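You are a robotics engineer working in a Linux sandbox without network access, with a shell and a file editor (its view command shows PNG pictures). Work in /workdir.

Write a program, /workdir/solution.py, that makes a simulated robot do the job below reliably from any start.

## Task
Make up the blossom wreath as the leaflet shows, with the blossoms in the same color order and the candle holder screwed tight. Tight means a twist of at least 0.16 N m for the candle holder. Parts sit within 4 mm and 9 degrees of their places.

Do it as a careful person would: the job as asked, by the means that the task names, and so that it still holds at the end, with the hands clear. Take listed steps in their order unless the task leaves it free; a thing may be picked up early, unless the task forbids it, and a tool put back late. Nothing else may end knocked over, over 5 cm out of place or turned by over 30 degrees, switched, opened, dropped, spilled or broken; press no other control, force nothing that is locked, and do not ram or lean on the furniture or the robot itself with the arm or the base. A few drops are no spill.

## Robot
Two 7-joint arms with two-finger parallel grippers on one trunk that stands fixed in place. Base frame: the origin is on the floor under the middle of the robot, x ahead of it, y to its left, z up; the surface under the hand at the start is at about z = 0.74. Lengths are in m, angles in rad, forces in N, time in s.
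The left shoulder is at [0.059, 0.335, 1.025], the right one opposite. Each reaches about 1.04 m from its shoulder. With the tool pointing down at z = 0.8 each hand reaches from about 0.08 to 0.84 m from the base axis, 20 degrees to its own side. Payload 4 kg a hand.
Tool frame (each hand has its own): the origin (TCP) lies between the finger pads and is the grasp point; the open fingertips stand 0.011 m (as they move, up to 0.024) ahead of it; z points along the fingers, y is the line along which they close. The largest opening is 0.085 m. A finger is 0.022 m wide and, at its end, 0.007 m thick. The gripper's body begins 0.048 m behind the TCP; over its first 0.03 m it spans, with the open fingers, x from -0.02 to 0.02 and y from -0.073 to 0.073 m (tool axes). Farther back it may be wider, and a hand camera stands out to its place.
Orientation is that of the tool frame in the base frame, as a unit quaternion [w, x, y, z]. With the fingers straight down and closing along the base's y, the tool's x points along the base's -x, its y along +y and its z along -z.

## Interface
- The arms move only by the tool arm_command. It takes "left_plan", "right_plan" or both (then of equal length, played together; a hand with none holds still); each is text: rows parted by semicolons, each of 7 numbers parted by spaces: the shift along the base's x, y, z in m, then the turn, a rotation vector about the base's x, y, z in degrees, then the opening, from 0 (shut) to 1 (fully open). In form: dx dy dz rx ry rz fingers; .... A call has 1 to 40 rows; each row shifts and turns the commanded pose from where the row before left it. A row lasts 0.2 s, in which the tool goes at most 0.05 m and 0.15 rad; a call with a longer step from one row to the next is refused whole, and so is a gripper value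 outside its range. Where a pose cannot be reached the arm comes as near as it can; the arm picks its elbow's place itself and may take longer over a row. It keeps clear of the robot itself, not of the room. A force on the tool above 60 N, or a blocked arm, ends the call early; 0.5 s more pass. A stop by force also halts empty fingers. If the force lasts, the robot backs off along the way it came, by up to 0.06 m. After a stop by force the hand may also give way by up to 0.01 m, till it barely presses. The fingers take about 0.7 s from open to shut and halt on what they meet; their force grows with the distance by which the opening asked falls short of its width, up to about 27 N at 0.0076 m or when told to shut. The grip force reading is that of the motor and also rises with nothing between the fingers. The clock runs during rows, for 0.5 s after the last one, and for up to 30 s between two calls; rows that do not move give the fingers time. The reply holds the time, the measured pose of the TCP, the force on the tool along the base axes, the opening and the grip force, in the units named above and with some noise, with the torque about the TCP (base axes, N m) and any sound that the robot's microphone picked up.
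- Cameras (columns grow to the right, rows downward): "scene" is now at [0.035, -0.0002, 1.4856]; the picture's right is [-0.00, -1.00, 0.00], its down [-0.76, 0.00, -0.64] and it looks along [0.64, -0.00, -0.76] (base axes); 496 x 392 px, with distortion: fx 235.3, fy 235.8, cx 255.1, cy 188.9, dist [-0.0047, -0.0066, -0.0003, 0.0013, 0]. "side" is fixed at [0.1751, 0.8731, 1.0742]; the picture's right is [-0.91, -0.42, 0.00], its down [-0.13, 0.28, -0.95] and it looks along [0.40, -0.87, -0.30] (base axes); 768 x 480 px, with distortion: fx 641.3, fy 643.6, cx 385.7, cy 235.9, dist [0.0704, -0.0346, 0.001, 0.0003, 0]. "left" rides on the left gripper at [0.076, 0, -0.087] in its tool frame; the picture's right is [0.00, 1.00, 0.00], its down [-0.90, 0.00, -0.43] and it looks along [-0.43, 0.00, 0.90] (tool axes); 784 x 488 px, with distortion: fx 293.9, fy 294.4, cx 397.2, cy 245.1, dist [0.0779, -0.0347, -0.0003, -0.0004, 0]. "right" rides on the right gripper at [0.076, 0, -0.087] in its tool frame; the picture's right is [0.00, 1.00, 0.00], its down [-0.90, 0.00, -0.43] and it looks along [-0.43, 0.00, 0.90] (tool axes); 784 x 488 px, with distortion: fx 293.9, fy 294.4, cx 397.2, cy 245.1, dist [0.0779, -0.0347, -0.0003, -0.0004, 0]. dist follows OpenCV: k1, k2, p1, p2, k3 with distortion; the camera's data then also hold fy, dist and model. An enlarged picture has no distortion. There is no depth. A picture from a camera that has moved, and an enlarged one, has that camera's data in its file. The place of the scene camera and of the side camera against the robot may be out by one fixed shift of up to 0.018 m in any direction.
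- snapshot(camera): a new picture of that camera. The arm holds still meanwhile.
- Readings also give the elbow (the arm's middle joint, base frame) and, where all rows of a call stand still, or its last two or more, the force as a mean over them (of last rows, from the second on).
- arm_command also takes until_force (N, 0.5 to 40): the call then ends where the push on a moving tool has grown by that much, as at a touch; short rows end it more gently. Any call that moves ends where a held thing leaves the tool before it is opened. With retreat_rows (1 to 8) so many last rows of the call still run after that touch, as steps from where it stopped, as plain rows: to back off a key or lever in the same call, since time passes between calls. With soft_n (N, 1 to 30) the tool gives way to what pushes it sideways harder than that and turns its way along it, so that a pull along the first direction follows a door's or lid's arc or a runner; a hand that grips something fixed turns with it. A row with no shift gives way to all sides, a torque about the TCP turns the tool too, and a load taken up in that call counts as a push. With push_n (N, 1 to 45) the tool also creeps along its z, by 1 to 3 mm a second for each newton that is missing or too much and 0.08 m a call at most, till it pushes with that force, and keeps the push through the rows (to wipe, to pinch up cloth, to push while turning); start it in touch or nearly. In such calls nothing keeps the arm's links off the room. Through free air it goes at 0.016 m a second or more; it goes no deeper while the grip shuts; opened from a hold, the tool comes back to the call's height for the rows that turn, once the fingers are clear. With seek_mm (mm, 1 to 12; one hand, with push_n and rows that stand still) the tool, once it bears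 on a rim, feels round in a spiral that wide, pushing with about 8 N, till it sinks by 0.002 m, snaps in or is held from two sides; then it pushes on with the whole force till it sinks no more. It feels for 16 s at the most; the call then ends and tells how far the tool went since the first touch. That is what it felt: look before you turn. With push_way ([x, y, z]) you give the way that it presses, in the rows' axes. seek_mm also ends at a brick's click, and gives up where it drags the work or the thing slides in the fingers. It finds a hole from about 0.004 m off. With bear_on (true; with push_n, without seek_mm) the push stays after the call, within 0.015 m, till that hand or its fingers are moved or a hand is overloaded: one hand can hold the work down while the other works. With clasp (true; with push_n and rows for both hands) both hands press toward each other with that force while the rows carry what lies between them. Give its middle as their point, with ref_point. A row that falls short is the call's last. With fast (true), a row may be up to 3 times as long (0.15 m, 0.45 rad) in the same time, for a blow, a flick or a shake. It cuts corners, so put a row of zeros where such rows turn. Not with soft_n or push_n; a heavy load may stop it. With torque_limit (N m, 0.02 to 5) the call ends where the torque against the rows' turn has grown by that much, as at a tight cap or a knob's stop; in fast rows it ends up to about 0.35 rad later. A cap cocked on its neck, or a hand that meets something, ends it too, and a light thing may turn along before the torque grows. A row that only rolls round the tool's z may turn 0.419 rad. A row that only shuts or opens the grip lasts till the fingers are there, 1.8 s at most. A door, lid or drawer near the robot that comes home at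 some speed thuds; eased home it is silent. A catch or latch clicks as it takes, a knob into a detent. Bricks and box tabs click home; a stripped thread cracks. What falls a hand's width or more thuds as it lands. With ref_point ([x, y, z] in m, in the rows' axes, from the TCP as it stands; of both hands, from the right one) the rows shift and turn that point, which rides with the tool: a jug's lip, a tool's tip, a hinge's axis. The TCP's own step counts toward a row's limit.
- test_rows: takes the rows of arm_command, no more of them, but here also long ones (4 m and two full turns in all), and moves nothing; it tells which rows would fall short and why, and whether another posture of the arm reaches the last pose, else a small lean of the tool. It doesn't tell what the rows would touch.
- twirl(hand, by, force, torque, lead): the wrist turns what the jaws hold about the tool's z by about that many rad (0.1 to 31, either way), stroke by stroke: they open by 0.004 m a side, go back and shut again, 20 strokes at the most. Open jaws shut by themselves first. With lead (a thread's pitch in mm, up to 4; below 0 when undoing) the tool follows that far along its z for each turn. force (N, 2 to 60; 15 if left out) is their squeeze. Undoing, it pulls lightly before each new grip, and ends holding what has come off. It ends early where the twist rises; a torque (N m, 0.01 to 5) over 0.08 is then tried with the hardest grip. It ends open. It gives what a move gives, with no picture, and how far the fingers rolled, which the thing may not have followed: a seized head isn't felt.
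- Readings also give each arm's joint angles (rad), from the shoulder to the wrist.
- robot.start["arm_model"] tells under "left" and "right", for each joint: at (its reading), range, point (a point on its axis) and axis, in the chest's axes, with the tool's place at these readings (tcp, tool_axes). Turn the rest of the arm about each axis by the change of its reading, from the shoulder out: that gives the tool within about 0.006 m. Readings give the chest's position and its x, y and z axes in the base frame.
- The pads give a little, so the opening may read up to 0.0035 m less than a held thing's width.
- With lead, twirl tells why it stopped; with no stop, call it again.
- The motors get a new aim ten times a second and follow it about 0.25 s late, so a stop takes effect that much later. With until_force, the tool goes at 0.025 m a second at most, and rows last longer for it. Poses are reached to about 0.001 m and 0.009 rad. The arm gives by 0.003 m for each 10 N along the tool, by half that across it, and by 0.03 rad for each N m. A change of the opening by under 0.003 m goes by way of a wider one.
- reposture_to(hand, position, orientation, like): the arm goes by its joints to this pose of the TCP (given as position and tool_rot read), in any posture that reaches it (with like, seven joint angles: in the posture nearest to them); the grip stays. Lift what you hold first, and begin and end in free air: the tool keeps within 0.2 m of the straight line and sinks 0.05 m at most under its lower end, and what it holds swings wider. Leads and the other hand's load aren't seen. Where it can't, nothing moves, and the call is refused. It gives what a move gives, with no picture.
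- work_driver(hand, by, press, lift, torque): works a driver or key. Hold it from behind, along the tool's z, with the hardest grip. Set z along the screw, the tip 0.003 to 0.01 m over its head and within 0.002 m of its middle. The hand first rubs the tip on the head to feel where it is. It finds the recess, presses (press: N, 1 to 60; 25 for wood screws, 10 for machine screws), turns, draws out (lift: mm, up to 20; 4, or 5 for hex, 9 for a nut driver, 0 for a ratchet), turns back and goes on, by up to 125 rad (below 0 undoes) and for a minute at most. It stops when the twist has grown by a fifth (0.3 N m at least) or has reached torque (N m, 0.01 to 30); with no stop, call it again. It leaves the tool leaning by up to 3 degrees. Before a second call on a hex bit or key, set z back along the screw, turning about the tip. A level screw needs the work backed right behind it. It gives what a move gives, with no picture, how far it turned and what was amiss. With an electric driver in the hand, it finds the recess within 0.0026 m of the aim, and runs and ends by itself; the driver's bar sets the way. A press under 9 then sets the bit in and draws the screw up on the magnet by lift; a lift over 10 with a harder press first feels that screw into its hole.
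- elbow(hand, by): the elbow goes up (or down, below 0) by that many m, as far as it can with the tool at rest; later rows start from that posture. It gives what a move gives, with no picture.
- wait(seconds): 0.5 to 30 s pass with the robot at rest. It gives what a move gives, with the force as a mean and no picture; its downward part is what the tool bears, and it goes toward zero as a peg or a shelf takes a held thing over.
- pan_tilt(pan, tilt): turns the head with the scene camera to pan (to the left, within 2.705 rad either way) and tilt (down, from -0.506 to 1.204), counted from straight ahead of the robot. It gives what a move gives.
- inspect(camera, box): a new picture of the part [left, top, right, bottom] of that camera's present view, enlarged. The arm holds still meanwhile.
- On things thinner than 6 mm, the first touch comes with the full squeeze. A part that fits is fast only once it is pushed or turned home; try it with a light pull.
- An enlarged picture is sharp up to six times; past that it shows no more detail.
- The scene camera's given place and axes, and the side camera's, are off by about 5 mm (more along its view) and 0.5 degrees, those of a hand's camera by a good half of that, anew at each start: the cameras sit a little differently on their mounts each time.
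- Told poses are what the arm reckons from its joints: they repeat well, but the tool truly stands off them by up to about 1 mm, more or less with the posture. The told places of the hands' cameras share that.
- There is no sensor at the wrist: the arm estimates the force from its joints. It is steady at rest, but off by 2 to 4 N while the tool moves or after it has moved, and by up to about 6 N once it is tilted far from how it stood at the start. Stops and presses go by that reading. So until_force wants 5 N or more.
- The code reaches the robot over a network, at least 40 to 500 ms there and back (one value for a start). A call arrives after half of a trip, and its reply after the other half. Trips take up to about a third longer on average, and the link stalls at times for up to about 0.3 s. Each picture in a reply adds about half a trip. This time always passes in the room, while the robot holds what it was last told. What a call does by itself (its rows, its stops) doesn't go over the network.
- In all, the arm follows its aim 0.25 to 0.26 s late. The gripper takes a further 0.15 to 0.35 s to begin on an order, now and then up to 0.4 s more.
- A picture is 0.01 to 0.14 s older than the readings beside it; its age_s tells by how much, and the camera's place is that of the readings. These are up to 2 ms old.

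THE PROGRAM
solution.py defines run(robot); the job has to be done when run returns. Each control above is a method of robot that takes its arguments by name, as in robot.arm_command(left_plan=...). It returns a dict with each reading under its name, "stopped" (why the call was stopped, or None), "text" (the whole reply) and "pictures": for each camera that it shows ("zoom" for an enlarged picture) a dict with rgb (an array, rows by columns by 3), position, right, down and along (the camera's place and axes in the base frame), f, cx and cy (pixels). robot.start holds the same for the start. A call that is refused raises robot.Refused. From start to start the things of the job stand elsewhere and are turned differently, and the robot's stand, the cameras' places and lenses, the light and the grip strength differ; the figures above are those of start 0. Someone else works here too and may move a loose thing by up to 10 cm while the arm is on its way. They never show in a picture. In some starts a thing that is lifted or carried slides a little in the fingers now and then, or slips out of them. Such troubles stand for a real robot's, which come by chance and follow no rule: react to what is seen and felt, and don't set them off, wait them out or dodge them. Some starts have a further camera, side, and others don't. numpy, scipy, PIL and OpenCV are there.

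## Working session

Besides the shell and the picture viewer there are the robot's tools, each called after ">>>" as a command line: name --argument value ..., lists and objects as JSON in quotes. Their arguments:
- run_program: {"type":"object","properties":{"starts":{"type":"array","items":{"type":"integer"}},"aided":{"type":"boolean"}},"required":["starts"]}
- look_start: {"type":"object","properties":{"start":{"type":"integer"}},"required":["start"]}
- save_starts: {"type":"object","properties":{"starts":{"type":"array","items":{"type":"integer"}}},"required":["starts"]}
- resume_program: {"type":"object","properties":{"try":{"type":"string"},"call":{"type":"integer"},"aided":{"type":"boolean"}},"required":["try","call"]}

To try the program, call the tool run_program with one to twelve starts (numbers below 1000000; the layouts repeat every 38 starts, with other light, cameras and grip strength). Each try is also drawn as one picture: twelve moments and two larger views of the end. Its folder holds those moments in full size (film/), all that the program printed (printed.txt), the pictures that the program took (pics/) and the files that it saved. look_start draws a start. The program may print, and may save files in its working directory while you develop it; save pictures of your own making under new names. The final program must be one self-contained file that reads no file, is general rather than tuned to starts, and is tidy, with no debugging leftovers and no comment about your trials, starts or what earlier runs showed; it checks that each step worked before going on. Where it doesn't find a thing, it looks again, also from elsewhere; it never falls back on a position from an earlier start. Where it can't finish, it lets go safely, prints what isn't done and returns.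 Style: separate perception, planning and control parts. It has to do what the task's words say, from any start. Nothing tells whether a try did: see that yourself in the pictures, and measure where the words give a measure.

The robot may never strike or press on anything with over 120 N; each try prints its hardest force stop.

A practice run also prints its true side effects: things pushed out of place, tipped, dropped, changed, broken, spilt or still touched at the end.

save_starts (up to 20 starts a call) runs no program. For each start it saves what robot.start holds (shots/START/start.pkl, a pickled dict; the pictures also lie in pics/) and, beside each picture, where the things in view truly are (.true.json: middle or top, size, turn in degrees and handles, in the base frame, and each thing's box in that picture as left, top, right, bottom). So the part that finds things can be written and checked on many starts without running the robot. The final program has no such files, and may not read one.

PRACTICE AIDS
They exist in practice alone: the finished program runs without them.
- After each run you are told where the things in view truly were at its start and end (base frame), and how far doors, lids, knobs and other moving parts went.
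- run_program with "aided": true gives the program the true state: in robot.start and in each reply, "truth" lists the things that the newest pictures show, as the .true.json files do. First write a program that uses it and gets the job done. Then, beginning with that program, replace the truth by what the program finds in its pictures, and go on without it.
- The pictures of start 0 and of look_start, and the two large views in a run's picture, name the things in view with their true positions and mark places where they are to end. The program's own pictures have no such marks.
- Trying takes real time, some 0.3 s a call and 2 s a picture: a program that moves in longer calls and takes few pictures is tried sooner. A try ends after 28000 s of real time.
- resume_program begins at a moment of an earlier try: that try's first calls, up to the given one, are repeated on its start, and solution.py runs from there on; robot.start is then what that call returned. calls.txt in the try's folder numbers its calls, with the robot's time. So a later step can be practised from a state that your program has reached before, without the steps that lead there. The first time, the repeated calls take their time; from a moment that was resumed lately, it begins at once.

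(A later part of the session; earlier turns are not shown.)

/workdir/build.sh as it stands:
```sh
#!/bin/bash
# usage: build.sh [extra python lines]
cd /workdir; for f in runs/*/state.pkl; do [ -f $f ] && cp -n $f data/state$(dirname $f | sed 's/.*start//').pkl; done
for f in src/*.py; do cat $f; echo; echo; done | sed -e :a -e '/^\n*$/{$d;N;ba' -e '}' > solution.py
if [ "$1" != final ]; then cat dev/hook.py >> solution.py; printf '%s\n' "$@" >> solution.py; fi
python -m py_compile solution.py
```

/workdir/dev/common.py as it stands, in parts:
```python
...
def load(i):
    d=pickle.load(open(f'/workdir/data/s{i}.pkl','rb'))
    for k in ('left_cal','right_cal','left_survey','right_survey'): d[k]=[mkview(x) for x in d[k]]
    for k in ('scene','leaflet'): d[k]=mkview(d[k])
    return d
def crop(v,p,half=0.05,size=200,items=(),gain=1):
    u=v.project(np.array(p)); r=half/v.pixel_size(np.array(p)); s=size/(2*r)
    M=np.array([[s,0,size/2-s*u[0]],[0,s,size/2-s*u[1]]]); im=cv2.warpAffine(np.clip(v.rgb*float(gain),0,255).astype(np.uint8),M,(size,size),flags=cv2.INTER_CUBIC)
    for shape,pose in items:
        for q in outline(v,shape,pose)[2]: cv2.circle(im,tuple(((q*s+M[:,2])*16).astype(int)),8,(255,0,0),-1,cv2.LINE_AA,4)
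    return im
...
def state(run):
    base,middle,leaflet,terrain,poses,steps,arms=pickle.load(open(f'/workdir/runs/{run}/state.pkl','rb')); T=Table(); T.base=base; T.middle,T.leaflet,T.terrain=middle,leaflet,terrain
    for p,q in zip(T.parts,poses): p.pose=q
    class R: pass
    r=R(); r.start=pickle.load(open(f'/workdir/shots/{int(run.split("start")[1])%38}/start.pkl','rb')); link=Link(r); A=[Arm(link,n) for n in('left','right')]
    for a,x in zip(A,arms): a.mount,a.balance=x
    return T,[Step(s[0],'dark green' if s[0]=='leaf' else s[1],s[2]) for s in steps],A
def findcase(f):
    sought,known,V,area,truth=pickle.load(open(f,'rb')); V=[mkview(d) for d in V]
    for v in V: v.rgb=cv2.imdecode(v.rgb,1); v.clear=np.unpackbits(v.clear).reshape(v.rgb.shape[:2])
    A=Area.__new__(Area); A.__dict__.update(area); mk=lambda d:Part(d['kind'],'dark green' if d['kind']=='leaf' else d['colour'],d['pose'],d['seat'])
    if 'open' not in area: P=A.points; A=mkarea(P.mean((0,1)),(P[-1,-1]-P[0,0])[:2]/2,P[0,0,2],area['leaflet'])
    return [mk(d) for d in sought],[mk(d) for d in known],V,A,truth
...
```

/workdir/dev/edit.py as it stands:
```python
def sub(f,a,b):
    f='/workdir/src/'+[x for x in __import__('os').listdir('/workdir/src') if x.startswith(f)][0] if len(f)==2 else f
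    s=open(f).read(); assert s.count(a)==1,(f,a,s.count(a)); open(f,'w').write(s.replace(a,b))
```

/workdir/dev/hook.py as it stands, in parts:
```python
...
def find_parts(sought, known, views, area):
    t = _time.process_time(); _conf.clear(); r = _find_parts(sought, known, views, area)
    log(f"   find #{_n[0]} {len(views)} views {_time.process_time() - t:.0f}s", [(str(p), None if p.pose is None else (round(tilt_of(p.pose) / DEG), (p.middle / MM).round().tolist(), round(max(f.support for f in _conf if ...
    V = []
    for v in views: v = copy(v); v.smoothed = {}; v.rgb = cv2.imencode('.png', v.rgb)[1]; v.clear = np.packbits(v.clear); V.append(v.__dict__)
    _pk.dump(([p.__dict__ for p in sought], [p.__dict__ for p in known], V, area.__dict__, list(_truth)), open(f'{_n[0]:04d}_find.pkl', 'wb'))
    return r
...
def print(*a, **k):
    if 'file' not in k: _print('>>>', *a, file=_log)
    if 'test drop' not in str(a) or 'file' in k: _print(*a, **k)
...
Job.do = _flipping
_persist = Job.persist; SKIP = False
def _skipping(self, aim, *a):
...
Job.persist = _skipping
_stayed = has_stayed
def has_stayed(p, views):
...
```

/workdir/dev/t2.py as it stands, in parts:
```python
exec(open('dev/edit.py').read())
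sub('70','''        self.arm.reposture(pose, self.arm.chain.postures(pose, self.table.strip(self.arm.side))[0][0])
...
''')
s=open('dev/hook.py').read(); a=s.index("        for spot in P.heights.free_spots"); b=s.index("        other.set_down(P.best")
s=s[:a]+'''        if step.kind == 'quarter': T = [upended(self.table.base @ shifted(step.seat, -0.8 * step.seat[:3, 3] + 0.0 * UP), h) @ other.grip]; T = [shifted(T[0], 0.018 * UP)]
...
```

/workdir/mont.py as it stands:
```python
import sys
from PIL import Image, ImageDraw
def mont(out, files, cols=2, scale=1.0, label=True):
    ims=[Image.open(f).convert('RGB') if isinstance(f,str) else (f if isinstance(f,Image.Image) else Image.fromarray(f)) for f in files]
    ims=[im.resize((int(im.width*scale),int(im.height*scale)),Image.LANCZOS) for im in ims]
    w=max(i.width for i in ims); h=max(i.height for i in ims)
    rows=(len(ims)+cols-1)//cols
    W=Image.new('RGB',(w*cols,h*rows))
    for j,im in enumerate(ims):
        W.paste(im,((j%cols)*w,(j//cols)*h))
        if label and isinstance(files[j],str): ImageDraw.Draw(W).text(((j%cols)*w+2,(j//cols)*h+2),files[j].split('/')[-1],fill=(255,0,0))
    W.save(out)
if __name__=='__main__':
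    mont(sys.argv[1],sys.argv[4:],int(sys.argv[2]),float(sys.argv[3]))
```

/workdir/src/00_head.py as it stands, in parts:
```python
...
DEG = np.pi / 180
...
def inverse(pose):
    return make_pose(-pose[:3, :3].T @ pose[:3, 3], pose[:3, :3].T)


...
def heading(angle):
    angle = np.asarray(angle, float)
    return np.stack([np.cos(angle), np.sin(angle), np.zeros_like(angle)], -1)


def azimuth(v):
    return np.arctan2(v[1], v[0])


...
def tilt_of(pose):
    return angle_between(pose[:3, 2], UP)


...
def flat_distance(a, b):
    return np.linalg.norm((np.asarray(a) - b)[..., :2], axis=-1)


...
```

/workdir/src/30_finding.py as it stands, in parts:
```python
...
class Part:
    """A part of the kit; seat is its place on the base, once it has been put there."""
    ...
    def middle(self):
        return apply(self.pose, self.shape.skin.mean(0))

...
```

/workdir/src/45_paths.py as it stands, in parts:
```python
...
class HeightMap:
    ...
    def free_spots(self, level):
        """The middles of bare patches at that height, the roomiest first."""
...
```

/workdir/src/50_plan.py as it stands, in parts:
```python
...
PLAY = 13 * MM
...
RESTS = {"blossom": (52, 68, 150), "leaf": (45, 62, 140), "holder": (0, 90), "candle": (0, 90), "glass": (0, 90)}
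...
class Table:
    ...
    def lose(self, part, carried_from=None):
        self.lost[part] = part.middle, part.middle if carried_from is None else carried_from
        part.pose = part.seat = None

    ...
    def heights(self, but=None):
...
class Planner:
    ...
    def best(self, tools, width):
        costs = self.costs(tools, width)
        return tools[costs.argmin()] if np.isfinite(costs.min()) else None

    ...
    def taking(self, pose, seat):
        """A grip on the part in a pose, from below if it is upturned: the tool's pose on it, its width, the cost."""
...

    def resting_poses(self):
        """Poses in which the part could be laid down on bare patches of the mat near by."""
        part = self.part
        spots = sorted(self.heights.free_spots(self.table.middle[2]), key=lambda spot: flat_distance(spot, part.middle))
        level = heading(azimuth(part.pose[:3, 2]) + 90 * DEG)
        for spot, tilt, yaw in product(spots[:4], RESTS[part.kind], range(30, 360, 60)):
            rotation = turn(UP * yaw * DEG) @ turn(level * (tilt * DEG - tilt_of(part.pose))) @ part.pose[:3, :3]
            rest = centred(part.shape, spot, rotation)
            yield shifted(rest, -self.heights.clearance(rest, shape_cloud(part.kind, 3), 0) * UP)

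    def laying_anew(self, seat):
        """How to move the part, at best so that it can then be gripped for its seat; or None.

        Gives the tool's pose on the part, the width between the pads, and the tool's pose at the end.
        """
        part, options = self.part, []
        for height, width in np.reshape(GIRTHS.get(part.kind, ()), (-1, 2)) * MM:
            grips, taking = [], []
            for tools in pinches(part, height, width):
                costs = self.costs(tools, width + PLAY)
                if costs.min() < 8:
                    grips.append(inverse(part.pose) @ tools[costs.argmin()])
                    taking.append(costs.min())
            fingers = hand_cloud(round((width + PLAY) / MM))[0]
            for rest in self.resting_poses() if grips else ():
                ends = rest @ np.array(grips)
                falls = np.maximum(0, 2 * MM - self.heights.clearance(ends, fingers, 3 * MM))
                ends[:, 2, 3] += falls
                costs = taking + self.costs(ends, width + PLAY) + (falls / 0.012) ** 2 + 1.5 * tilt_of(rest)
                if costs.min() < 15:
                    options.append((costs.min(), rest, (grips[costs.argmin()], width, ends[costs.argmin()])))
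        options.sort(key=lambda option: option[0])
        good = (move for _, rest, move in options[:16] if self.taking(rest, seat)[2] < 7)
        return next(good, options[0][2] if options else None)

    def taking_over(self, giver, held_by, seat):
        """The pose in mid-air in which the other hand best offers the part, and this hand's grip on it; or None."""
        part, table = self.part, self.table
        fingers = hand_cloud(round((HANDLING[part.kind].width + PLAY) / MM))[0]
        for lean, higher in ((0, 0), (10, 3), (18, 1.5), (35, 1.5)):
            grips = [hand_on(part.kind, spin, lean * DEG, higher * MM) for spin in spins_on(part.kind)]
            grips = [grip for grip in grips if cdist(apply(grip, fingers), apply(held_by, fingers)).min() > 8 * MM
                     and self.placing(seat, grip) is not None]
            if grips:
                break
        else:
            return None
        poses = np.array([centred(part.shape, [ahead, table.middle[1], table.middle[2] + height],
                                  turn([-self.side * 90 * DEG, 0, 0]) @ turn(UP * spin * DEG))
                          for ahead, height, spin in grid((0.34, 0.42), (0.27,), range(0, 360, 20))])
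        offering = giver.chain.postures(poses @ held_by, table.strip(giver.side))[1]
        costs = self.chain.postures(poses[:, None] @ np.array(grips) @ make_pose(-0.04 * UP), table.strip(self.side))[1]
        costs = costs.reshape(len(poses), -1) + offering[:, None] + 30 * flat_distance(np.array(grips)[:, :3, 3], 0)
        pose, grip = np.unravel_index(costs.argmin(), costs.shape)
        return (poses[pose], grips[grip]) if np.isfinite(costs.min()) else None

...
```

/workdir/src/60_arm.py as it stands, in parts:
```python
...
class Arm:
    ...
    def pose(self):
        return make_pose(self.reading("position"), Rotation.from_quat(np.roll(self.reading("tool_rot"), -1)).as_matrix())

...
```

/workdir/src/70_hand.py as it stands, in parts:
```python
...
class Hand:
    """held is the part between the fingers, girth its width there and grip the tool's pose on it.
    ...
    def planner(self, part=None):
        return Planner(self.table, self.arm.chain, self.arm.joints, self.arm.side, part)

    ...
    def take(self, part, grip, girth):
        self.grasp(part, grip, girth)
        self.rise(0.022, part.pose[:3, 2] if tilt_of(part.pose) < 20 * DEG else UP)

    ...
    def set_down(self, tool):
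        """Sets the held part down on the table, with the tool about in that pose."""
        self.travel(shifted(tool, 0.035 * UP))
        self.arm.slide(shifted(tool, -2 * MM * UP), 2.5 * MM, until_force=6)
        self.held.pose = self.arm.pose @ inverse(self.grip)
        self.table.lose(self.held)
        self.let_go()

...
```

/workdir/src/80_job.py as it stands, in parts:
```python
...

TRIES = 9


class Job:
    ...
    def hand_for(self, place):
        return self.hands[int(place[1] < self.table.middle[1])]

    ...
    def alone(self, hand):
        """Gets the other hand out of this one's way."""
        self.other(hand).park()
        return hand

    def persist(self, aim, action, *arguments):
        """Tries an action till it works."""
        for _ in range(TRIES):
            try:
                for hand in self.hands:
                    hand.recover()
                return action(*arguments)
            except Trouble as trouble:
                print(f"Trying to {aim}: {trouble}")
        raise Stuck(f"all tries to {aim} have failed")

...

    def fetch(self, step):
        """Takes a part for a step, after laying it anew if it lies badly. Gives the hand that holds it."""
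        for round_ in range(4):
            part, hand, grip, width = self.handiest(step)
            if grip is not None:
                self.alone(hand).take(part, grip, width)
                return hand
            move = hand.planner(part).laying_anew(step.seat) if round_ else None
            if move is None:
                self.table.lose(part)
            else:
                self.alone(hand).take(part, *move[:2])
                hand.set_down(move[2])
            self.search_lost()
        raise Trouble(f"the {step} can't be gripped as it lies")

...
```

>>> run_program --starts '[12,16]' --aided true

```text
start 12: the program did not end by itself; ended at 18428 s after 5494 calls; force stops 0; side effects: none; picture: runs/034_start12/film.png
truly, at the start (base frame, m): wreath base middle [0.565, 0.1, 0.764], turned -90.0 degrees; ring quarter middle [0.438, 0.425, 0.757], turned 0.0 degrees; ring quarter middle [0.514, 0.425, 0.757], turned 0.0 degrees; ring quarter middle [0.59, 0.425, 0.757], turned 0.0 degrees; ring quarter middle [0.666, 0.425, 0.757], turned 0.0 degrees; blossom pick middle [0.43, -0.105, 0.772], turned -90.0 degrees; leaf pick middle [0.566, -0.372, 0.759], turned -123.0 degrees; blossom pick middle [0.51, -0.275, 0.772], turned -32.0 degrees; blossom pick middle [0.704, -0.357, 0.762], turned 68.0 degrees; leaf pick middle [0.513, -0.104, 0.769], turned 26.0 degrees; blossom pick middle [0.376, 0.062, 0.762], turned -113.0 degrees; blossom pick middle [0.754, -0.201, 0.762], turned 7.0 degrees; leaf pick middle [0.669, -0.102, 0.769], turned 113.0 degrees; blossom pick middle [0.432, -0.296, 0.77], turned 87.0 degrees; blossom pick middle [0.382, -0.194, 0.762], turned 42.0 degrees; leaf pick middle [0.667, -0.191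, 0.769], turned -160.0 degrees
truly, at the end (base frame, m): wreath base middle [0.564, 0.1, 0.764], turned -89.0 degrees; ring quarter middle [0.494, 0.029, 0.771], turned -134.0 degrees; ring quarter middle [0.636, 0.031, 0.771], turned -45.0 degrees; ring quarter middle [0.635, 0.172, 0.771], turned 45.0 degrees; ring quarter middle [0.493, 0.17, 0.771], turned 136.0 degrees; blossom pick middle [0.596, -0.008, 0.786], turned -120.0 degrees; leaf pick middle [0.487, 0.017, 0.783], turned -45.0 degrees; blossom pick middle [0.676, 0.072, 0.786], turned -104.0 degrees; blossom pick middle [0.704, -0.357, 0.762], turned 68.0 degrees; leaf pick middle [0.486, 0.182, 0.783], turned 35.0 degrees; blossom pick middle [0.607, 0.254, 0.763], turned 110.0 degrees; blossom pick middle [0.534, 0.21, 0.786], turned 50.0 degrees; leaf pick middle [0.646, 0.025, 0.783], turned 93.0 degrees; blossom pick middle [0.454, 0.128, 0.786], turned 135.0 degrees; blossom pick middle [0.382, -0.194, 0.762], turned 42.0 degrees; leaf pick middle [0.642, 0.179, 0.783], turned -133.0 degrees
ssom can't be gripped as it lies
Trying to seat the yellow blossom: the yellow blossom can't be gripped as it lies
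Trying to seat the yellow blossom: the yellow blossom can't be gripped as it lies
Trying to seat the yellow blossom: the yellow blossom can't be gripped as it lies
Trying to seat the yellow blossom: the yellow blossom can't be gripped as it lies
Trying to seat the yellow blossom: the yellow blossom can't be gripped as it lies
Trying to seat the yellow blossom: the yellow blossom can't be gripped as it lies
Trying to seat the yellow blossom: the yellow blossom can't be gripped as it lies
Trying to seat the yellow blossom: the yellow blossom can't be gripped as it lies
SKIPPED all tries to seat the yellow blossom have failed
Trying to seat the yellow blossom: the yellow blossom can't be gripped as it lies
Trying to seat the yellow blossom: the yellow blossom can't be gripped as it lies
Trying to seat the yellow blossom: the yellow blossom can't be gripped as it lies
Trying to seat the yellow blossom: the yellow blossom can't be gripped as it lies
Trying to seat the yellow blossom: the yellow blossom can't be gripped as it lies
Trying to seat the yellow blossom: the yellow blossom can't be gripped as it lies
Trying to seat the yellow blossom: the yellow blossom can't be gripped as it lies
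Trying to seat the yellow blossom: the yellow blossom can't be gripped as it lies
Trying to seat the yellow blossom: the yellow blossom can't be gripped as it lies
SKIPPED all tries to seat the yellow blossom have failed
Trying to seat the yellow blossom: the yellow blossom can't be gripped as it lies
Trying to seat the yellow blossom: the yellow blossom can't be gripped as it lies
Trying to seat the yellow blossom: the yellow blossom can't be gripped as it lies
Trying to seat the yellow blossom: the yellow blossom can't be gripped as it lies
Trying to seat the yellow blossom: the yellow blossom can't be gripped as it lies
Trying to seat the yellow blossom: the yellow blossom can't be gripped as it lies
Trying to seat the yellow blossom: the yellow blossom can't be gripped as it lies
Trying to seat the yellow blossom: the yellow blossom can't be gripped as it lies
Trying to seat the yellow blossom: the yellow blossom can't be gripped as it lies
SKIPPED all tries to seat the yellow blossom have failed
Trying to seat the yellow blossom: the yellow blossom can't be gripped as it lies
Trying to seat the yellow blossom: the yellow blossom can't be gripped as it lies

start 16: the program ran to its end; ended at 5648 s after 3627 calls; force stops 0; side effects: none; picture: runs/034_start16/film.png
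truly, at the start (base frame, m): wreath base middle [0.465, -0.05, 0.764], turned -90.0 degrees; ring quarter middle [0.321, 0.356, 0.757], turned -174.0 degrees; ring quarter middle [0.414, 0.275, 0.757], turned 0.0 degrees; ring quarter middle [0.49, 0.275, 0.757], turned 0.0 degrees; ring quarter middle [0.566, 0.275, 0.757], turned 0.0 degrees; blossom pick middle [0.272, -0.186, 0.762], turned 76.0 degrees; leaf pick middle [0.314, -0.402, 0.767], turned 10.0 degrees; blossom pick middle [0.41, -0.425, 0.772], turned -32.0 degrees; blossom pick middle [0.584, -0.475, 0.77], turned -157.0 degrees; leaf pick middle [0.413, -0.254, 0.769], turned 26.0 degrees; blossom pick middle [0.49, -0.255, 0.772], turned 55.0 degrees; blossom pick middle [0.49, -0.34, 0.772], turned 84.0 degrees; leaf pick middle [0.569, -0.252, 0.769], turned 113.0 degrees; blossom pick middle [0.396, -0.517, 0.762], turned 70.0 degrees; blossom pick middle [0.485, -0.517, 0.762], turned 57.0 degrees; leaf pick middle [0.567, -0.341, 0.769], turned -160.0 degrees
truly, at the end (base frame, m): wreath base middle [0.465, -0.05, 0.764], turned -90.0 degrees; ring quarter middle [0.394, 0.02, 0.771], turned 135.0 degrees; ring quarter middle [0.395, -0.121, 0.771], turned -135.0 degrees; ring quarter middle [0.537, -0.12, 0.771], turned -45.0 degrees; ring quarter middle [0.537, 0.021, 0.771], turned 45.0 degrees; blossom pick middle [0.495, -0.159, 0.786], turned -88.0 degrees; leaf pick middle [0.388, -0.128, 0.783], turned 53.0 degrees; blossom pick middle [0.355, -0.021, 0.786], turned 30.0 degrees; blossom pick middle [0.584, -0.475, 0.77], turned -157.0 degrees; leaf pick middle [0.381, 0.03, 0.783], turned -176.0 degrees; blossom pick middle [0.473, 0.112, 0.769], turned -153.0 degrees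; blossom pick middle [0.435, 0.059, 0.786], turned 60.0 degrees; leaf pick middle [0.545, 0.034, 0.783], turned 124.0 degrees; blossom pick middle [0.576, -0.078, 0.786], turned -74.0 degrees; blossom pick middle [0.485, -0.517, 0.762], turned 57.0 degrees; leaf pick middle [0.548, -0.126, 0.783], turned 65.0 degrees
the yellow blossom have failed
Trying to seat the yellow blossom: the yellow blossom can't be gripped as it lies
Trying to seat the yellow blossom: the yellow blossom can't be gripped as it lies
Trying to seat the yellow blossom: the yellow blossom can't be gripped as it lies
Trying to seat the yellow blossom: the yellow blossom can't be gripped as it lies
Trying to seat the yellow blossom: the yellow blossom can't be gripped as it lies
Trying to seat the yellow blossom: the yellow blossom can't be gripped as it lies
Trying to seat the yellow blossom: the yellow blossom can't be gripped as it lies
Trying to seat the yellow blossom: the yellow blossom can't be gripped as it lies
Trying to seat the yellow blossom: the yellow blossom can't be gripped as it lies
SKIPPED all tries to seat the yellow blossom have failed
Trying to seat the yellow blossom: the yellow blossom can't be gripped as it lies
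Trying to seat the yellow blossom: the yellow blossom can't be gripped as it lies
Trying to seat the yellow blossom: the yellow blossom can't be gripped as it lies
Trying to seat the yellow blossom: the yellow blossom can't be gripped as it lies
Trying to seat the yellow blossom: the yellow blossom can't be gripped as it lies
Trying to seat the yellow blossom: the yellow blossom can't be gripped as it lies
Trying to seat the yellow blossom: the yellow blossom can't be gripped as it lies
Trying to seat the yellow blossom: the yellow blossom can't be gripped as it lies
Trying to seat the yellow blossom: the yellow blossom can't be gripped as it lies
SKIPPED all tries to seat the yellow blossom have failed
Trying to seat the yellow blossom: the yellow blossom can't be gripped as it lies
Trying to seat the yellow blossom: the yellow blossom can't be gripped as it lies
Trying to seat the yellow blossom: the yellow blossom can't be gripped as it lies
Trying to seat the yellow blossom: the yellow blossom can't be gripped as it lies
Trying to seat the yellow blossom: the yellow blossom can't be gripped as it lies
Trying to seat the yellow blossom: the yellow blossom can't be gripped as it lies
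Trying to seat the yellow blossom: the yellow blossom can't be gripped as it lies
Trying to seat the yellow blossom: the yellow blossom can't be gripped as it lies
Trying to seat the yellow blossom: the yellow blossom can't be gripped as it lies
SKIPPED all tries to seat the yellow blossom have failed
Not done: yellow blossom, purple blossom, purple blossom, white candle, clear glass
```

```bash
cd /workdir; for s in 12 16; do echo == $s; grep -E 'find #|>>>' runs/034_start$s/log.txt | sed 's/np.float64//; s/Trying to seat the//' | awk '/can.t be gripped/{c++} c<1' | cut -c1-120 | tail -42; n=$(grep -n "can't be gripped" runs/034_start$s/log.txt | head -1 | cut -d: -f1); k=$(head -$n runs/034_start$s/log.txt | grep -c 'find #'); ls -l --time-style=+%T runs/034_start$s/*_find.pkl | head -$((k+3)) | tail -9 | awk '{printf "%s %s  ", $6, substr($7,18,4)}'; echo; done
```

```text
== 12
>>>  dark green leaf: test drop
   find #136 9 views 10s [('dark green leaf', (68, [676.0, -76.0, 774.0], (0.66)))]
   find #142 3 views 10s [('dark green leaf', (68, [676.0, -76.0, 775.0], (0.58)))]
>>>  dark green leaf: test drop
   find #193 12 views 2s [('dark green leaf', (36, [494.0, -149.0, 765.0], (0.7)))]
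>>>  dark green leaf: test drop
   find #235 6 views 2s [('dark green leaf', (36, [501.0, -149.0, 765.0], (0.7)))]
>>>  dark green leaf: test drop
   find #268 3 views 1s [('dark green leaf', (36, [679.0, -43.0, 766.0], (0.77)))]
>>>  white blossom: test drop
   find #313 9 views 3s [('white blossom', (152, [474.0, -68.0, 760.0], (0.64)))]
>>>  white blossom: test drop
   find #362 3 views 9s [('white blossom', (52, [500.0, 96.0, 783.0], (0.48)))]
   find #369 3 views 11s [('white blossom', (52, [500.0, 95.0, 783.0], (0.68)))]
   find #375 3 views 21s [('white blossom', (52, [500.0, 95.0, 783.0], (0.64)))]
   find #381 3 views 21s [('white blossom', (52, [500.0, 95.0, 783.0], (0.63)))]
   find #397 3 views 26s [('white blossom', (52, [429.0, -34.0, 769.0], (0.54)))]
   find #403 3 views 27s [('white blossom', (52, [429.0, -34.0, 769.0], (0.59)))]
>>>  pink blossom: test drop
   find #450 9 views 3s [('pink blossom', (177, [523.0, 128.0, 774.0], (0.66)))]
>>>  pink blossom: test drop
   find #500 3 views 22s [('pink blossom', (52, [549.0, 57.0, 782.0], (0.52)))]
   find #506 3 views 8s [('pink blossom', (53, [549.0, 57.0, 783.0], (0.63)))]
   find #512 3 views 11s [('pink blossom', (53, [549.0, 57.0, 782.0], (0.65)))]
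   find #518 3 views 8s [('pink blossom', (53, [549.0, 57.0, 783.0], (0.63)))]
   find #534 3 views 6s [('pink blossom', (53, [673.0, -48.0, 769.0], (0.74)))]
   find #540 3 views 10s [('pink blossom', (53, [673.0, -48.0, 769.0], (0.59)))]
>>>  yellow blossom: test drop
   find #587 9 views 19s [('yellow blossom', (53, [603.0, 248.0, 768.0], (0.66)))]
   find #594 3 views 10s [('yellow blossom', (53, [603.0, 248.0, 768.0], (0.65)))]
   find #617 3 views 14s [('yellow blossom', (53, [604.0, 247.0, 768.0], (0.56)))]
   find #623 3 views 10s [('yellow blossom', (53, [603.0, 247.0, 768.0], (0.54)))]
   find #629 3 views 13s [('yellow blossom', (53, [603.0, 247.0, 768.0], (0.61)))]
   find #635 3 views 11s [('yellow blossom', (53, [603.0, 247.0, 769.0], (0.58)))]
   find #641 3 views 13s [('yellow blossom', (53, [604.0, 247.0, 768.0], (0.62)))]
   find #647 3 views 10s [('yellow blossom', (53, [603.0, 248.0, 767.0], (0.52)))]
   find #653 3 views 14s [('yellow blossom', (53, [603.0, 248.0, 768.0], (0.62)))]
   find #659 3 views 12s [('yellow blossom', (53, [603.0, 247.0, 769.0], (0.59)))]
23:44:37 0629  23:45:05 0635  23:45:33 0641  23:45:58 0647  23:46:25 0653  23:46:53 0659  23:47:20 0665  23:47:47 0671  23:48:15 0677  
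== 16
>>>  dark green leaf: test drop
   find #137 9 views 12s [('dark green leaf', (69, [537.0, -99.0, 792.0], (0.43)))]
   find #143 3 views 6s [('dark green leaf', (68, [537.0, -98.0, 790.0], (0.7)))]
>>>  dark green leaf: test drop
   find #190 9 views 10s [('dark green leaf', (68, [391.0, -85.0, 790.0], (0.62)))]
   find #196 3 views 7s [('dark green leaf', (68, [390.0, -86.0, 789.0], (0.51)))]
>>>  dark green leaf: test drop
   find #235 6 views 1s [('dark green leaf', (32, [384.0, -212.0, 767.0], (0.74)))]
>>>  dark green leaf: test drop
   find #281 9 views 1s [('dark green leaf', (37, [593.0, -179.0, 765.0], (0.71)))]
>>>  white blossom: test drop
   find #332 12 views 8s [('white blossom', None)]
   find #362 14 views 21s [('white blossom', (59, [370.0, -105.0, 803.0], (0.56)))]
   find #368 3 views 9s [('white blossom', (59, [370.0, -105.0, 803.0], (0.63)))]
>>>  white blossom: test drop
   find #407 6 views 16s [('white blossom', (52, [422.0, -98.0, 784.0], (0.64)))]
   find #413 3 views 20s [('white blossom', (51, [422.0, -98.0, 783.0], (0.54)))]
>>>  pink blossom: test drop
   find #467 12 views 30s [('pink blossom', (52, [387.0, 133.0, 770.0], (0.59)))]
   find #474 3 views 18s [('pink blossom', (52, [387.0, 133.0, 769.0], (0.61)))]
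>>>  pink blossom: test drop
   find #514 6 views 21s [('pink blossom', (51, [463.0, -166.0, 801.0], (0.56)))]
   find #520 3 views 9s [('pink blossom', (51, [462.0, -166.0, 801.0], (0.57)))]
>>>  yellow blossom: test drop
   find #573 12 views 3s [('yellow blossom', (150, [469.0, 111.0, 761.0], (0.66)))]
   find #595 3 views 2s [('yellow blossom', (150, [469.0, 111.0, 761.0], (0.65)))]
   find #601 3 views 2s [('yellow blossom', (150, [469.0, 111.0, 761.0], (0.65)))]
   find #607 3 views 2s [('yellow blossom', (150, [469.0, 111.0, 761.0], (0.63)))]
   find #613 3 views 2s [('yellow blossom', (149, [469.0, 111.0, 761.0], (0.58)))]
23:36:30 0520  23:38:21 0573  23:39:14 0595  23:39:25 0601  23:39:38 0607  23:39:50 0613  23:40:01 0619  23:40:12 0625  23:40:24 0631  
```

```bash
cd /workdir && cat > dev/t.py <<'E'
exec(open('dev/common.py').read())
ims=[]
for run,st,n,p in (('034_start12','031_start12',635,[.603,.247,.768]),('034_start16','033_start16',607,[.469,.111,.761])):
    sought,known,V,area,truth=findcase(f'runs/{run}/{n:04d}_find.pkl')
    ims.append(np.hstack([crop(v,p,0.11,400) for v in V]))
    find_parts(sought,known,V,area)
    T,steps,A=state(st); T.parts=known+sought; S=[q for q in known if q.seat is not None]; T.base=S[0].pose@inverse(S[0].seat)
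    pickle.dump(([q.__dict__ for q in T.parts],T.base),open(f'data/stuck{st}.pkl','wb'))
    print([(str(q),(q.middle*1000).round()) for q in known if flat_distance(q.middle,p)<.11], sought[0].pose[:3,2])
cv2.imwrite('v/a.png',np.vstack(ims)[...,::-1])
E
timeout 100 python dev/t.py
```

```text
[('green quarter', array([637., 174., 780.])), ('white candle', array([593., 287., 777.])), ('yellow blossom', array([593., 210., 795.])), ('pink blossom', array([534., 210., 796.])), ('dark green leaf', array([644., 181., 785.])), ('clear glass', array([678., 288., 805.]))] [-0.4153 -0.6813  0.6027]
[('white candle', array([513., 130., 779.])), ('yellow blossom', array([496.,  60., 797.])), ('pink blossom', array([436.,  60., 797.]))] [-0.4968 -0.0762 -0.8645]
```

View /workdir/v/a.png

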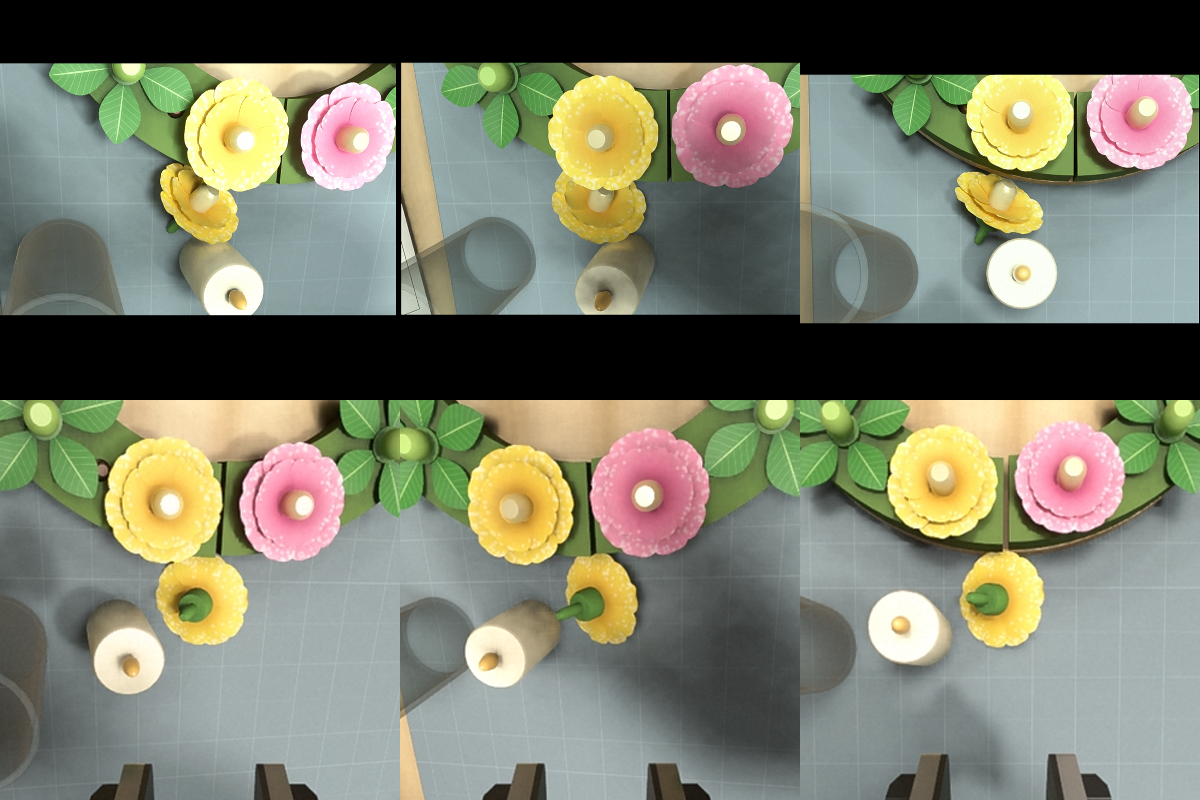

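```bash
cd /workdir && python - <<'E'
exec(open('dev/edit.py').read())
sub('50','''    def resting_poses(self):
        """Poses in which the part could be laid down on bare patches of the mat near by."""
        part = self.part
        spots = sorted(self.heights.free_spots(self.table.middle[2]), key=lambda spot: flat_distance(spot, part.middle))
        level = heading(azimuth(part.pose[:3, 2]) + 90 * DEG)
        for spot, tilt, yaw in product(spots[:4], RESTS[part.kind], range(30, 360, 60)):
''','''    def resting_poses(self, tilts, away=0.0):
        """Poses with some tilts (degrees) in which the part could lie on bare patches of the mat, at least so far away."""
        part = self.part
        spots = sorted(self.heights.free_spots(self.table.middle[2]), key=lambda spot: flat_distance(spot, part.middle))
        spots = [spot for spot in spots if flat_distance(spot, part.middle) >= away]
        level = heading(azimuth(part.pose[:3, 2]) + 90 * DEG)
        for spot, tilt, yaw in product(spots[:4], tilts, range(30, 360, 60)):
''')
sub('50','Poses with some tilts (degrees) in which the part could lie on bare patches of the mat, at least so far away.','Poses, at tilts in degrees, in which the part could lie on bare mat at least so far away.')
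sub('50','self.resting_poses() if grips','self.resting_poses(RESTS[part.kind]) if grips')
sub('50','''    def taking_over(''','''    def moving_aside(self):
        """How to move the part out of the way, as it stands; or None. Gives what laying_anew gives."""
        part = self.part
        grip, width, _ = self.taking(part.pose, inverse(self.table.base) @ part.pose)
        rests = list(self.resting_poses([tilt_of(part.pose) / DEG], away=0.09))
        end = self.best(np.array(rests) @ grip, width + PLAY) if rests and grip is not None else None
        return None if end is None else (grip, width, end)

    def taking_over(''')
sub('80','''    def fetch(self, step):
        """Takes a part for a step, after laying it anew if it lies badly. Gives the hand that holds it."""
''','''    def remedies(self, part, seat):
        """Ways to get at a part that lies badly: to lay it anew, or else to move a loose part beside it.

        Each is a hand, the part that it moves, and the move or None.
        """
        hand = self.hand_for(part.middle)
        yield hand, part, hand.planner(part).laying_anew(seat)
        for other in sorted(self.table.known(part), key=lambda each: flat_distance(each.middle, part.middle)):
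            if other.seat is None and flat_distance(other.middle, part.middle) < 0.12:
                hand = self.hand_for(other.middle)
                yield hand, other, hand.planner(other).moving_aside()

    def fetch(self, step):
        """Takes a part for a step. If it lies badly, it is first looked at again, then freed. Gives the hand."""
''')
sub('80','''            move = hand.planner(part).laying_anew(step.seat) if round_ else None
            if move is None:
                self.table.lose(part)
            else:
                self.alone(hand).take(part, *move[:2])
                hand.set_down(move[2])
''','''            for hand, moved, move in self.remedies(part, step.seat) if round_ else ():
                if move is not None:
                    self.alone(hand).take(moved, *move[:2])
                    hand.set_down(move[2])
                    break
            else:
                self.table.lose(part)
''')
sub('80','''TRIES = 9
''','''# How often, and for how many seconds, something is tried before the job is given up.
TRIES, PATIENCE = 9, 800
''')
sub('80','''        for _ in range(TRIES):
            try:''','''        latest = self.link.readings["clock"] + PATIENCE
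        for _ in range(TRIES):
            if self.link.readings["clock"] > latest:
                break
            try:''')
s=open('dev/hook.py').read(); a=s.index('_persist = Job.persist'); b=s.index('_stayed =')
open('dev/hook.py','w').write(s[:a]+s[b:])
E
cat > dev/t.py <<'E'
exec(open('dev/common.py').read())
for st in ('031_start12','033_start16'):
    T,steps,A=state(st); P,T.base=pickle.load(open(f'data/stuck{st}.pkl','rb')); T.parts=[Part(**d) for d in P]; part=T.parts[-1]
    job=Job.__new__(Job); job.table=T; job.hands=[Hand(a,T) for a in A]
    seat=[s for s in steps if s.colour=='yellow'][1].seat
    for k in range(3):
        t=time.time(); c=job.hands[0].planner(part).taking(part.pose,seat)[2]; print(st,'taking',c)
        if c<12: break
        for h,m,mv in job.remedies(part,seat):
            print('  ',m,None if mv is None else (mv[2]@inverse(mv[0]))[:3,3],round(time.time()-t))
            if mv is not None: m.pose=mv[2]@inverse(mv[0]); break
E
timeout 150 python dev/t.py
```

```text
031_start12 taking 12.0
   yellow blossom None 1
   white candle [0.59   0.4071 0.7482] 1
031_start12 taking 12.0
   yellow blossom [0.5577 0.3422 0.7495] 2
031_start12 taking 1.8052833495693974
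033_start16 taking 15.0
   yellow blossom None 0
   white candle [0.488  0.257  0.7484] 1
033_start16 taking 5.916696332425806
```

```bash
cd /workdir && ./build.sh final && awk 'length>120{print FILENAME":"FNR": "$0}' src/*.py; python -m pyflakes solution.py 2>&1 | head; python - <<'E'
import re,ast
s=open('/workdir/solution.py').read(); t=ast.parse(s)
names={n.name for n in ast.walk(t) if isinstance(n,(ast.FunctionDef,ast.ClassDef))}|{n.id for m in t.body if isinstance(m,ast.Assign) for n in ast.walk(m) if isinstance(n,ast.Name) and isinstance(n.ctx,ast.Store)}|{a.name for n in t.body if isinstance(n,ast.ImportFrom) for a in n.names}
used=[n.id for n in ast.walk(t) if isinstance(n,ast.Name) and isinstance(n.ctx,ast.Load)]+[n.attr for n in ast.walk(t) if isinstance(n,ast.Attribute)]
print('unused',[n for n in names if n not in used])
E
cat src/25_base.py src/35_leaflet.py src/37_terrain.py; ./build.sh "KEEP=lambda s:s[4:5]" "_b=Job.build" "def _bb(self):
    for k in ('candle','glass'):
        p=[q for q in self.table.parts if q.kind==k][0]; h=self.hand_for(p.middle); m=h.planner(p).moving_aside(); self.alone(h).take(p,*m[:2]); h.set_down(m[2]); self.search_lost(); print(k,p.pose[:3,3].round(3),round(tilt_of(p.pose)/DEG))
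    _b(self)" "Job.build=_bb"
```

```text
src/30_finding.py:145:             templates.append(way ** 2 * sides * np.interp(abs(offsets.imag) / shape.height, (0.45, 0.6, 0.8), (1, -1, 0)))
src/60_arm.py:61:         return make_pose(self.reading("position"), Rotation.from_quat(np.roll(self.reading("tool_rot"), -1)).as_matrix())
python3.13: No module named pyflakes
unused ['at_height', '__str__', 'force']
# =============================================================================
# Perception: the wreath base, and the cameras' calibration on it
# =============================================================================


def find_base(views, height):
    """The base's place, roughly and without its turn, by its round edge."""
    shifts = grid(spread(0.06, 0.012), spread(0.06, 0.012), [0])
    tiles = grid(np.arange(0.25, 0.8, 0.13), spread(0.39, 0.13), [height])
    rough = best_of(best_shift(BASE_RIM, make_pose(tile), views, shifts, 7 * MM) for tile in tiles)
    return best_shift(BASE_RIM, rough.pose, views, shifts / 4, 5 * MM)


def fit_bare_base(view, rough):
    """The pose of the base in one view, from a place that is up to a few cm off."""
    shifts = grid(spread(0.03, 0.005), spread(0.03, 0.005), spread(0.024, 0.008))
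    pose = best_shift(BASE_RIM, rough, [view], shifts, 3 * MM).pose
    pose = fit_pose(BASE_RIM, pose, [view], stiffness(0.02, 1e-4), (6 * MM, 3 * MM, 2 * MM)).pose
    angles = np.arange(-45, 45, 0.5) * DEG
    pegs = np.array([p[:3, 3] + z * UP for k in range(4) for p in peg_poses(k) for z in (4 * MM, 12 * MM)])
    places = np.array([apply(spun(pose, angle), pegs) for angle in angles])
    shown = view.shows(places)
    light = np.log(view.colours(view.project(places), 2 * MM / view.pixel_size(pose[:3, 3]))[..., 1] + 10)
    pose = spun(pose, angles[((light * shown).sum(1) / np.maximum(shown.sum(1), 1)).argmin()])
    return fit_pose(BARE_BASE, pose, [view], stiffness(0.02, 0.05), (4 * MM, 3 * MM, 2 * MM, MM, MM))


def calibrate(tools, views, bases, mount):
    """The camera's pose on the tool, and the base's pose, from views of the bare base."""
    matches = [match_edges(view, BARE_BASE, base, MM) for view, base in zip(views, bases)]

    def misses(x):
        errors = [x[:6] / 0.01, x[12:] / np.resize([1e-4] * 3 + [7e-4] * 3, len(x) - 12)]
        for tool, edges, slack in zip(tools, matches, x[12:].reshape(-1, 6)):
            edges.view.pose = nudged(tool, slack) @ nudged(mount, x[:6])
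            errors.append(edges.misses(nudged(bases[0], x[6:12])) * np.sqrt(edges.weights))
        return np.concatenate(errors)

    for edges, base in zip(matches, bases):
        on_rim = edges.index < len(BASE_RIM.points)
        edges.weights = edges.weights * np.where(on_rim, 0.05, 1) / (1 + edges.misses(base) ** 2) ** 2
    x = least_squares(misses, np.zeros(12 + 6 * len(views)), x_scale=MM).x
    return nudged(mount, x[:6]), nudged(bases[0], x[6:12])
# =============================================================================
# Perception: the leaflet
# =============================================================================

# An A3 sheet that leans back by 30 degrees; the origin is the middle of its lower edge.
LEAFLET_CORNERS = np.array([[0, 0.21, 0], [0, -0.21, 0], [0, -0.21, 0.297], [0, 0.21, 0.297]])
LEAFLET = Wire([line(a, b, 25) for a, b in zip(LEAFLET_CORNERS, np.roll(LEAFLET_CORNERS, -1, 0))],
               [box_corners((-0.003, -0.213, z), (0.01, 0.213, z + 0.01)) for z in np.arange(0, 0.295, 0.01)])
LEAFLET_LEAN = turn([0, 30 * DEG, 0])
# Its picture of the wreath from above: the middle, and the radius on which the picks stand.
PLAN_MIDDLE, PLAN_RADIUS = np.array([0, -0.1265, 0.044]), 0.028
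EYELET_ANGLES = (15 + 30 * np.arange(12)) * DEG


def find_leaflet(scene, views, base):
    """The leaflet's pose behind the base, from the scene camera's view and the hands' views."""
    start = make_pose(base[:3, 3] - 16 * MM * UP, LEAFLET_LEAN)
    shifts = grid(np.arange(0.13, 0.34, 0.008), spread(0.3, 0.008), [0])
    trials = ranked(best_shift(LEAFLET, nudged(start, np.r_[0, 0, 0, UP * yaw]), [scene], shifts, 5 * MM)
                    for yaw in spread(21 * DEG, 3 * DEG))
    prior = stiffness((0.012, 0.012, MM), (0.003, 0.01, 0.04))
    fits = [home_in(LEAFLET, trial.pose, views, prior, 5 * MM) for trial in trials[:3]]
    return best_of(fits + [Fit(trials[0].pose, min(trials[0].support, 0.3))])


def read_eyelet_colours(view, leaflet):
    """The colour of the pick in each eyelet, anticlockwise from a seam, or None if it can't be read."""
    names = ("dark green",) + BLOSSOM_COLOURS
    onto_sheet = np.array([[0, 0, 1], [0, 1, 0], [0, 0, 0]])
    spots = (PLAN_RADIUS * heading(EYELET_ANGLES)[:, None] + arc(3.6 * MM, 0, 12)[0]) @ onto_sheet + PLAN_MIDDLE
    places = apply(leaflet, spots + grid([0], spread(0.024, MM), spread(0.024, MM))[:, None, None])
    paper = np.median(view.hues(apply(leaflet, PLAN_MIDDLE + arc(0.048, 0, 60)[0] @ onto_sheet)), 0)
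    expected = np.array([HUES[name][0] for name in names]) - HUES["white"][0] + paper
    misses = np.linalg.norm(view.hues(places)[..., None, :] - expected, axis=-1).mean(2)
    is_leaf = np.arange(12) % 3 == 1
    best = np.where(is_leaf, misses[..., 0], misses[..., 1:].min(-1)).sum(1).argmin()
    colours = [names[k] for k in misses[best].argmin(1)]
    whole = colours[1::3] == ["dark green"] * 4 and all(colours.count(name) == 2 for name in BLOSSOM_COLOURS)
    return colours if whole and view.shows(places[best]).all() else None
# =============================================================================
# Perception: what else lies on the table
# =============================================================================

MAT_THICKNESS, RACK_HEIGHT, CLUTTER_HEIGHT = 8 * MM, 18 * MM, 80 * MM


def map_terrain(views, area, base, leaflet, parts):
    """Hulls of the mat, of the racks across it and of the other things behind it."""
    views = [view.without(hull for part in parts for hull in part.hulls) for view in views]
    points = area.points

    def morphed(mask, operation, *size):
        return cv2.morphologyEx(np.uint8(mask), operation, np.ones([int(s / area.CELL) | 1 for s in size])) > 0

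    def blobs(mask):
        outlines = cv2.findContours(np.uint8(mask), cv2.RETR_EXTERNAL, cv2.CHAIN_APPROX_SIMPLE)[0]
        return [cv2.convexHull(o)[:, 0] for o in sorted(outlines, key=cv2.contourArea, reverse=True)]

    def hulls(outlines, height):
        return [points[0, 0] + np.c_[o[:, ::-1] * area.CELL, np.full(len(o), height)] for o in outlines]

    on_base = flat_distance(points, base[:3, 3]) < BASE_RADIUS + 5 * MM
    bare_mat = morphed(colour_share(views, points, "mat") > 0.7, cv2.MORPH_OPEN, 6 * MM, 6 * MM)
    mat = cv2.boxPoints(cv2.minAreaRect(blobs(morphed(bare_mat | on_base, cv2.MORPH_CLOSE, 0.01, 0.08))[0]))
    on_mat = cv2.fillConvexPoly(np.zeros(on_base.shape, np.uint8), np.int32(mat), 1) > 0
    inner = morphed(on_mat, cv2.MORPH_ERODE, 0.03, 0.03) & ~on_base
    raised = points + RACK_HEIGHT * UP
    racks = morphed((colour_share(views, raised, "wood") > 0.6) & inner, cv2.MORPH_OPEN, 0.012, 0.012)
    racks = morphed(racks, cv2.MORPH_DILATE, 0.14, 0) & inner & (colour_share(views, raised, "mat") < 0.5)
    table = points - MAT_THICKNESS * UP
    covered = (colour_share(views, table, "wood") < 0.15) & (sum(view.shows(table) for view in views) > 0)
    beside_leaflet = abs(apply(inverse(leaflet), table)[..., 1]) > 0.28
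    behind = points[..., 0] > base[0, 3] + BASE_RADIUS
    clutter = morphed(covered & behind & beside_leaflet & ~on_mat, cv2.MORPH_OPEN, 0.03, 0.03)
    return hulls([mat], 0) + hulls(blobs(racks), RACK_HEIGHT) + hulls(blobs(clutter), CLUTTER_HEIGHT)
```

>>> run_program --starts '[16]' --aided true

```text
start 16: the program ran to its end; ended at 140 s after 76 calls; force stops 0; side effects: none; picture: runs/035_start16/film.png
truly, at the start (base frame, m): wreath base middle [0.465, -0.05, 0.764], turned -90.0 degrees; ring quarter middle [0.321, 0.356, 0.757], turned -174.0 degrees; ring quarter middle [0.414, 0.275, 0.757], turned 0.0 degrees; ring quarter middle [0.49, 0.275, 0.757], turned 0.0 degrees; ring quarter middle [0.566, 0.275, 0.757], turned 0.0 degrees; blossom pick middle [0.272, -0.186, 0.762], turned 76.0 degrees; leaf pick middle [0.314, -0.402, 0.767], turned 10.0 degrees; blossom pick middle [0.41, -0.425, 0.772], turned -32.0 degrees; blossom pick middle [0.584, -0.475, 0.77], turned -157.0 degrees; leaf pick middle [0.413, -0.254, 0.769], turned 26.0 degrees; blossom pick middle [0.49, -0.255, 0.772], turned 55.0 degrees; blossom pick middle [0.49, -0.34, 0.772], turned 84.0 degrees; leaf pick middle [0.569, -0.252, 0.769], turned 113.0 degrees; blossom pick middle [0.396, -0.517, 0.762], turned 70.0 degrees; blossom pick middle [0.485, -0.517, 0.762], turned 57.0 degrees; leaf pick middle [0.567, -0.341, 0.769], turned -160.0 degrees
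truly, at the end (base frame, m): wreath base middle [0.465, -0.05, 0.764], turned -90.0 degrees; ring quarter middle [0.321, 0.356, 0.757], turned -174.0 degrees; ring quarter middle [0.414, 0.275, 0.757], turned 0.0 degrees; ring quarter middle [0.49, 0.275, 0.757], turned 0.0 degrees; ring quarter middle [0.566, 0.275, 0.757], turned 0.0 degrees; blossom pick middle [0.272, -0.186, 0.762], turned 76.0 degrees; leaf pick middle [0.314, -0.402, 0.767], turned 10.0 degrees; blossom pick middle [0.41, -0.425, 0.772], turned -32.0 degrees; blossom pick middle [0.584, -0.475, 0.77], turned -157.0 degrees; leaf pick middle [0.413, -0.254, 0.769], turned 26.0 degrees; blossom pick middle [0.49, -0.255, 0.772], turned 55.0 degrees; blossom pick middle [0.49, -0.34, 0.772], turned 84.0 degrees; leaf pick middle [0.569, -0.252, 0.769], turned 113.0 degrees; blossom pick middle [0.396, -0.517, 0.762], turned 70.0 degrees; blossom pick middle [0.485, -0.517, 0.762], turned 57.0 degrees; leaf pick middle [0.567, -0.341, 0.769], turned -160.0 degrees
candle [ 0.317 -0.133  0.748] 0
glass [0.477 0.134 0.749] 0
Trying to seat the brass dish: the fingers did not get round the brass dish
The wreath is made up.
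```

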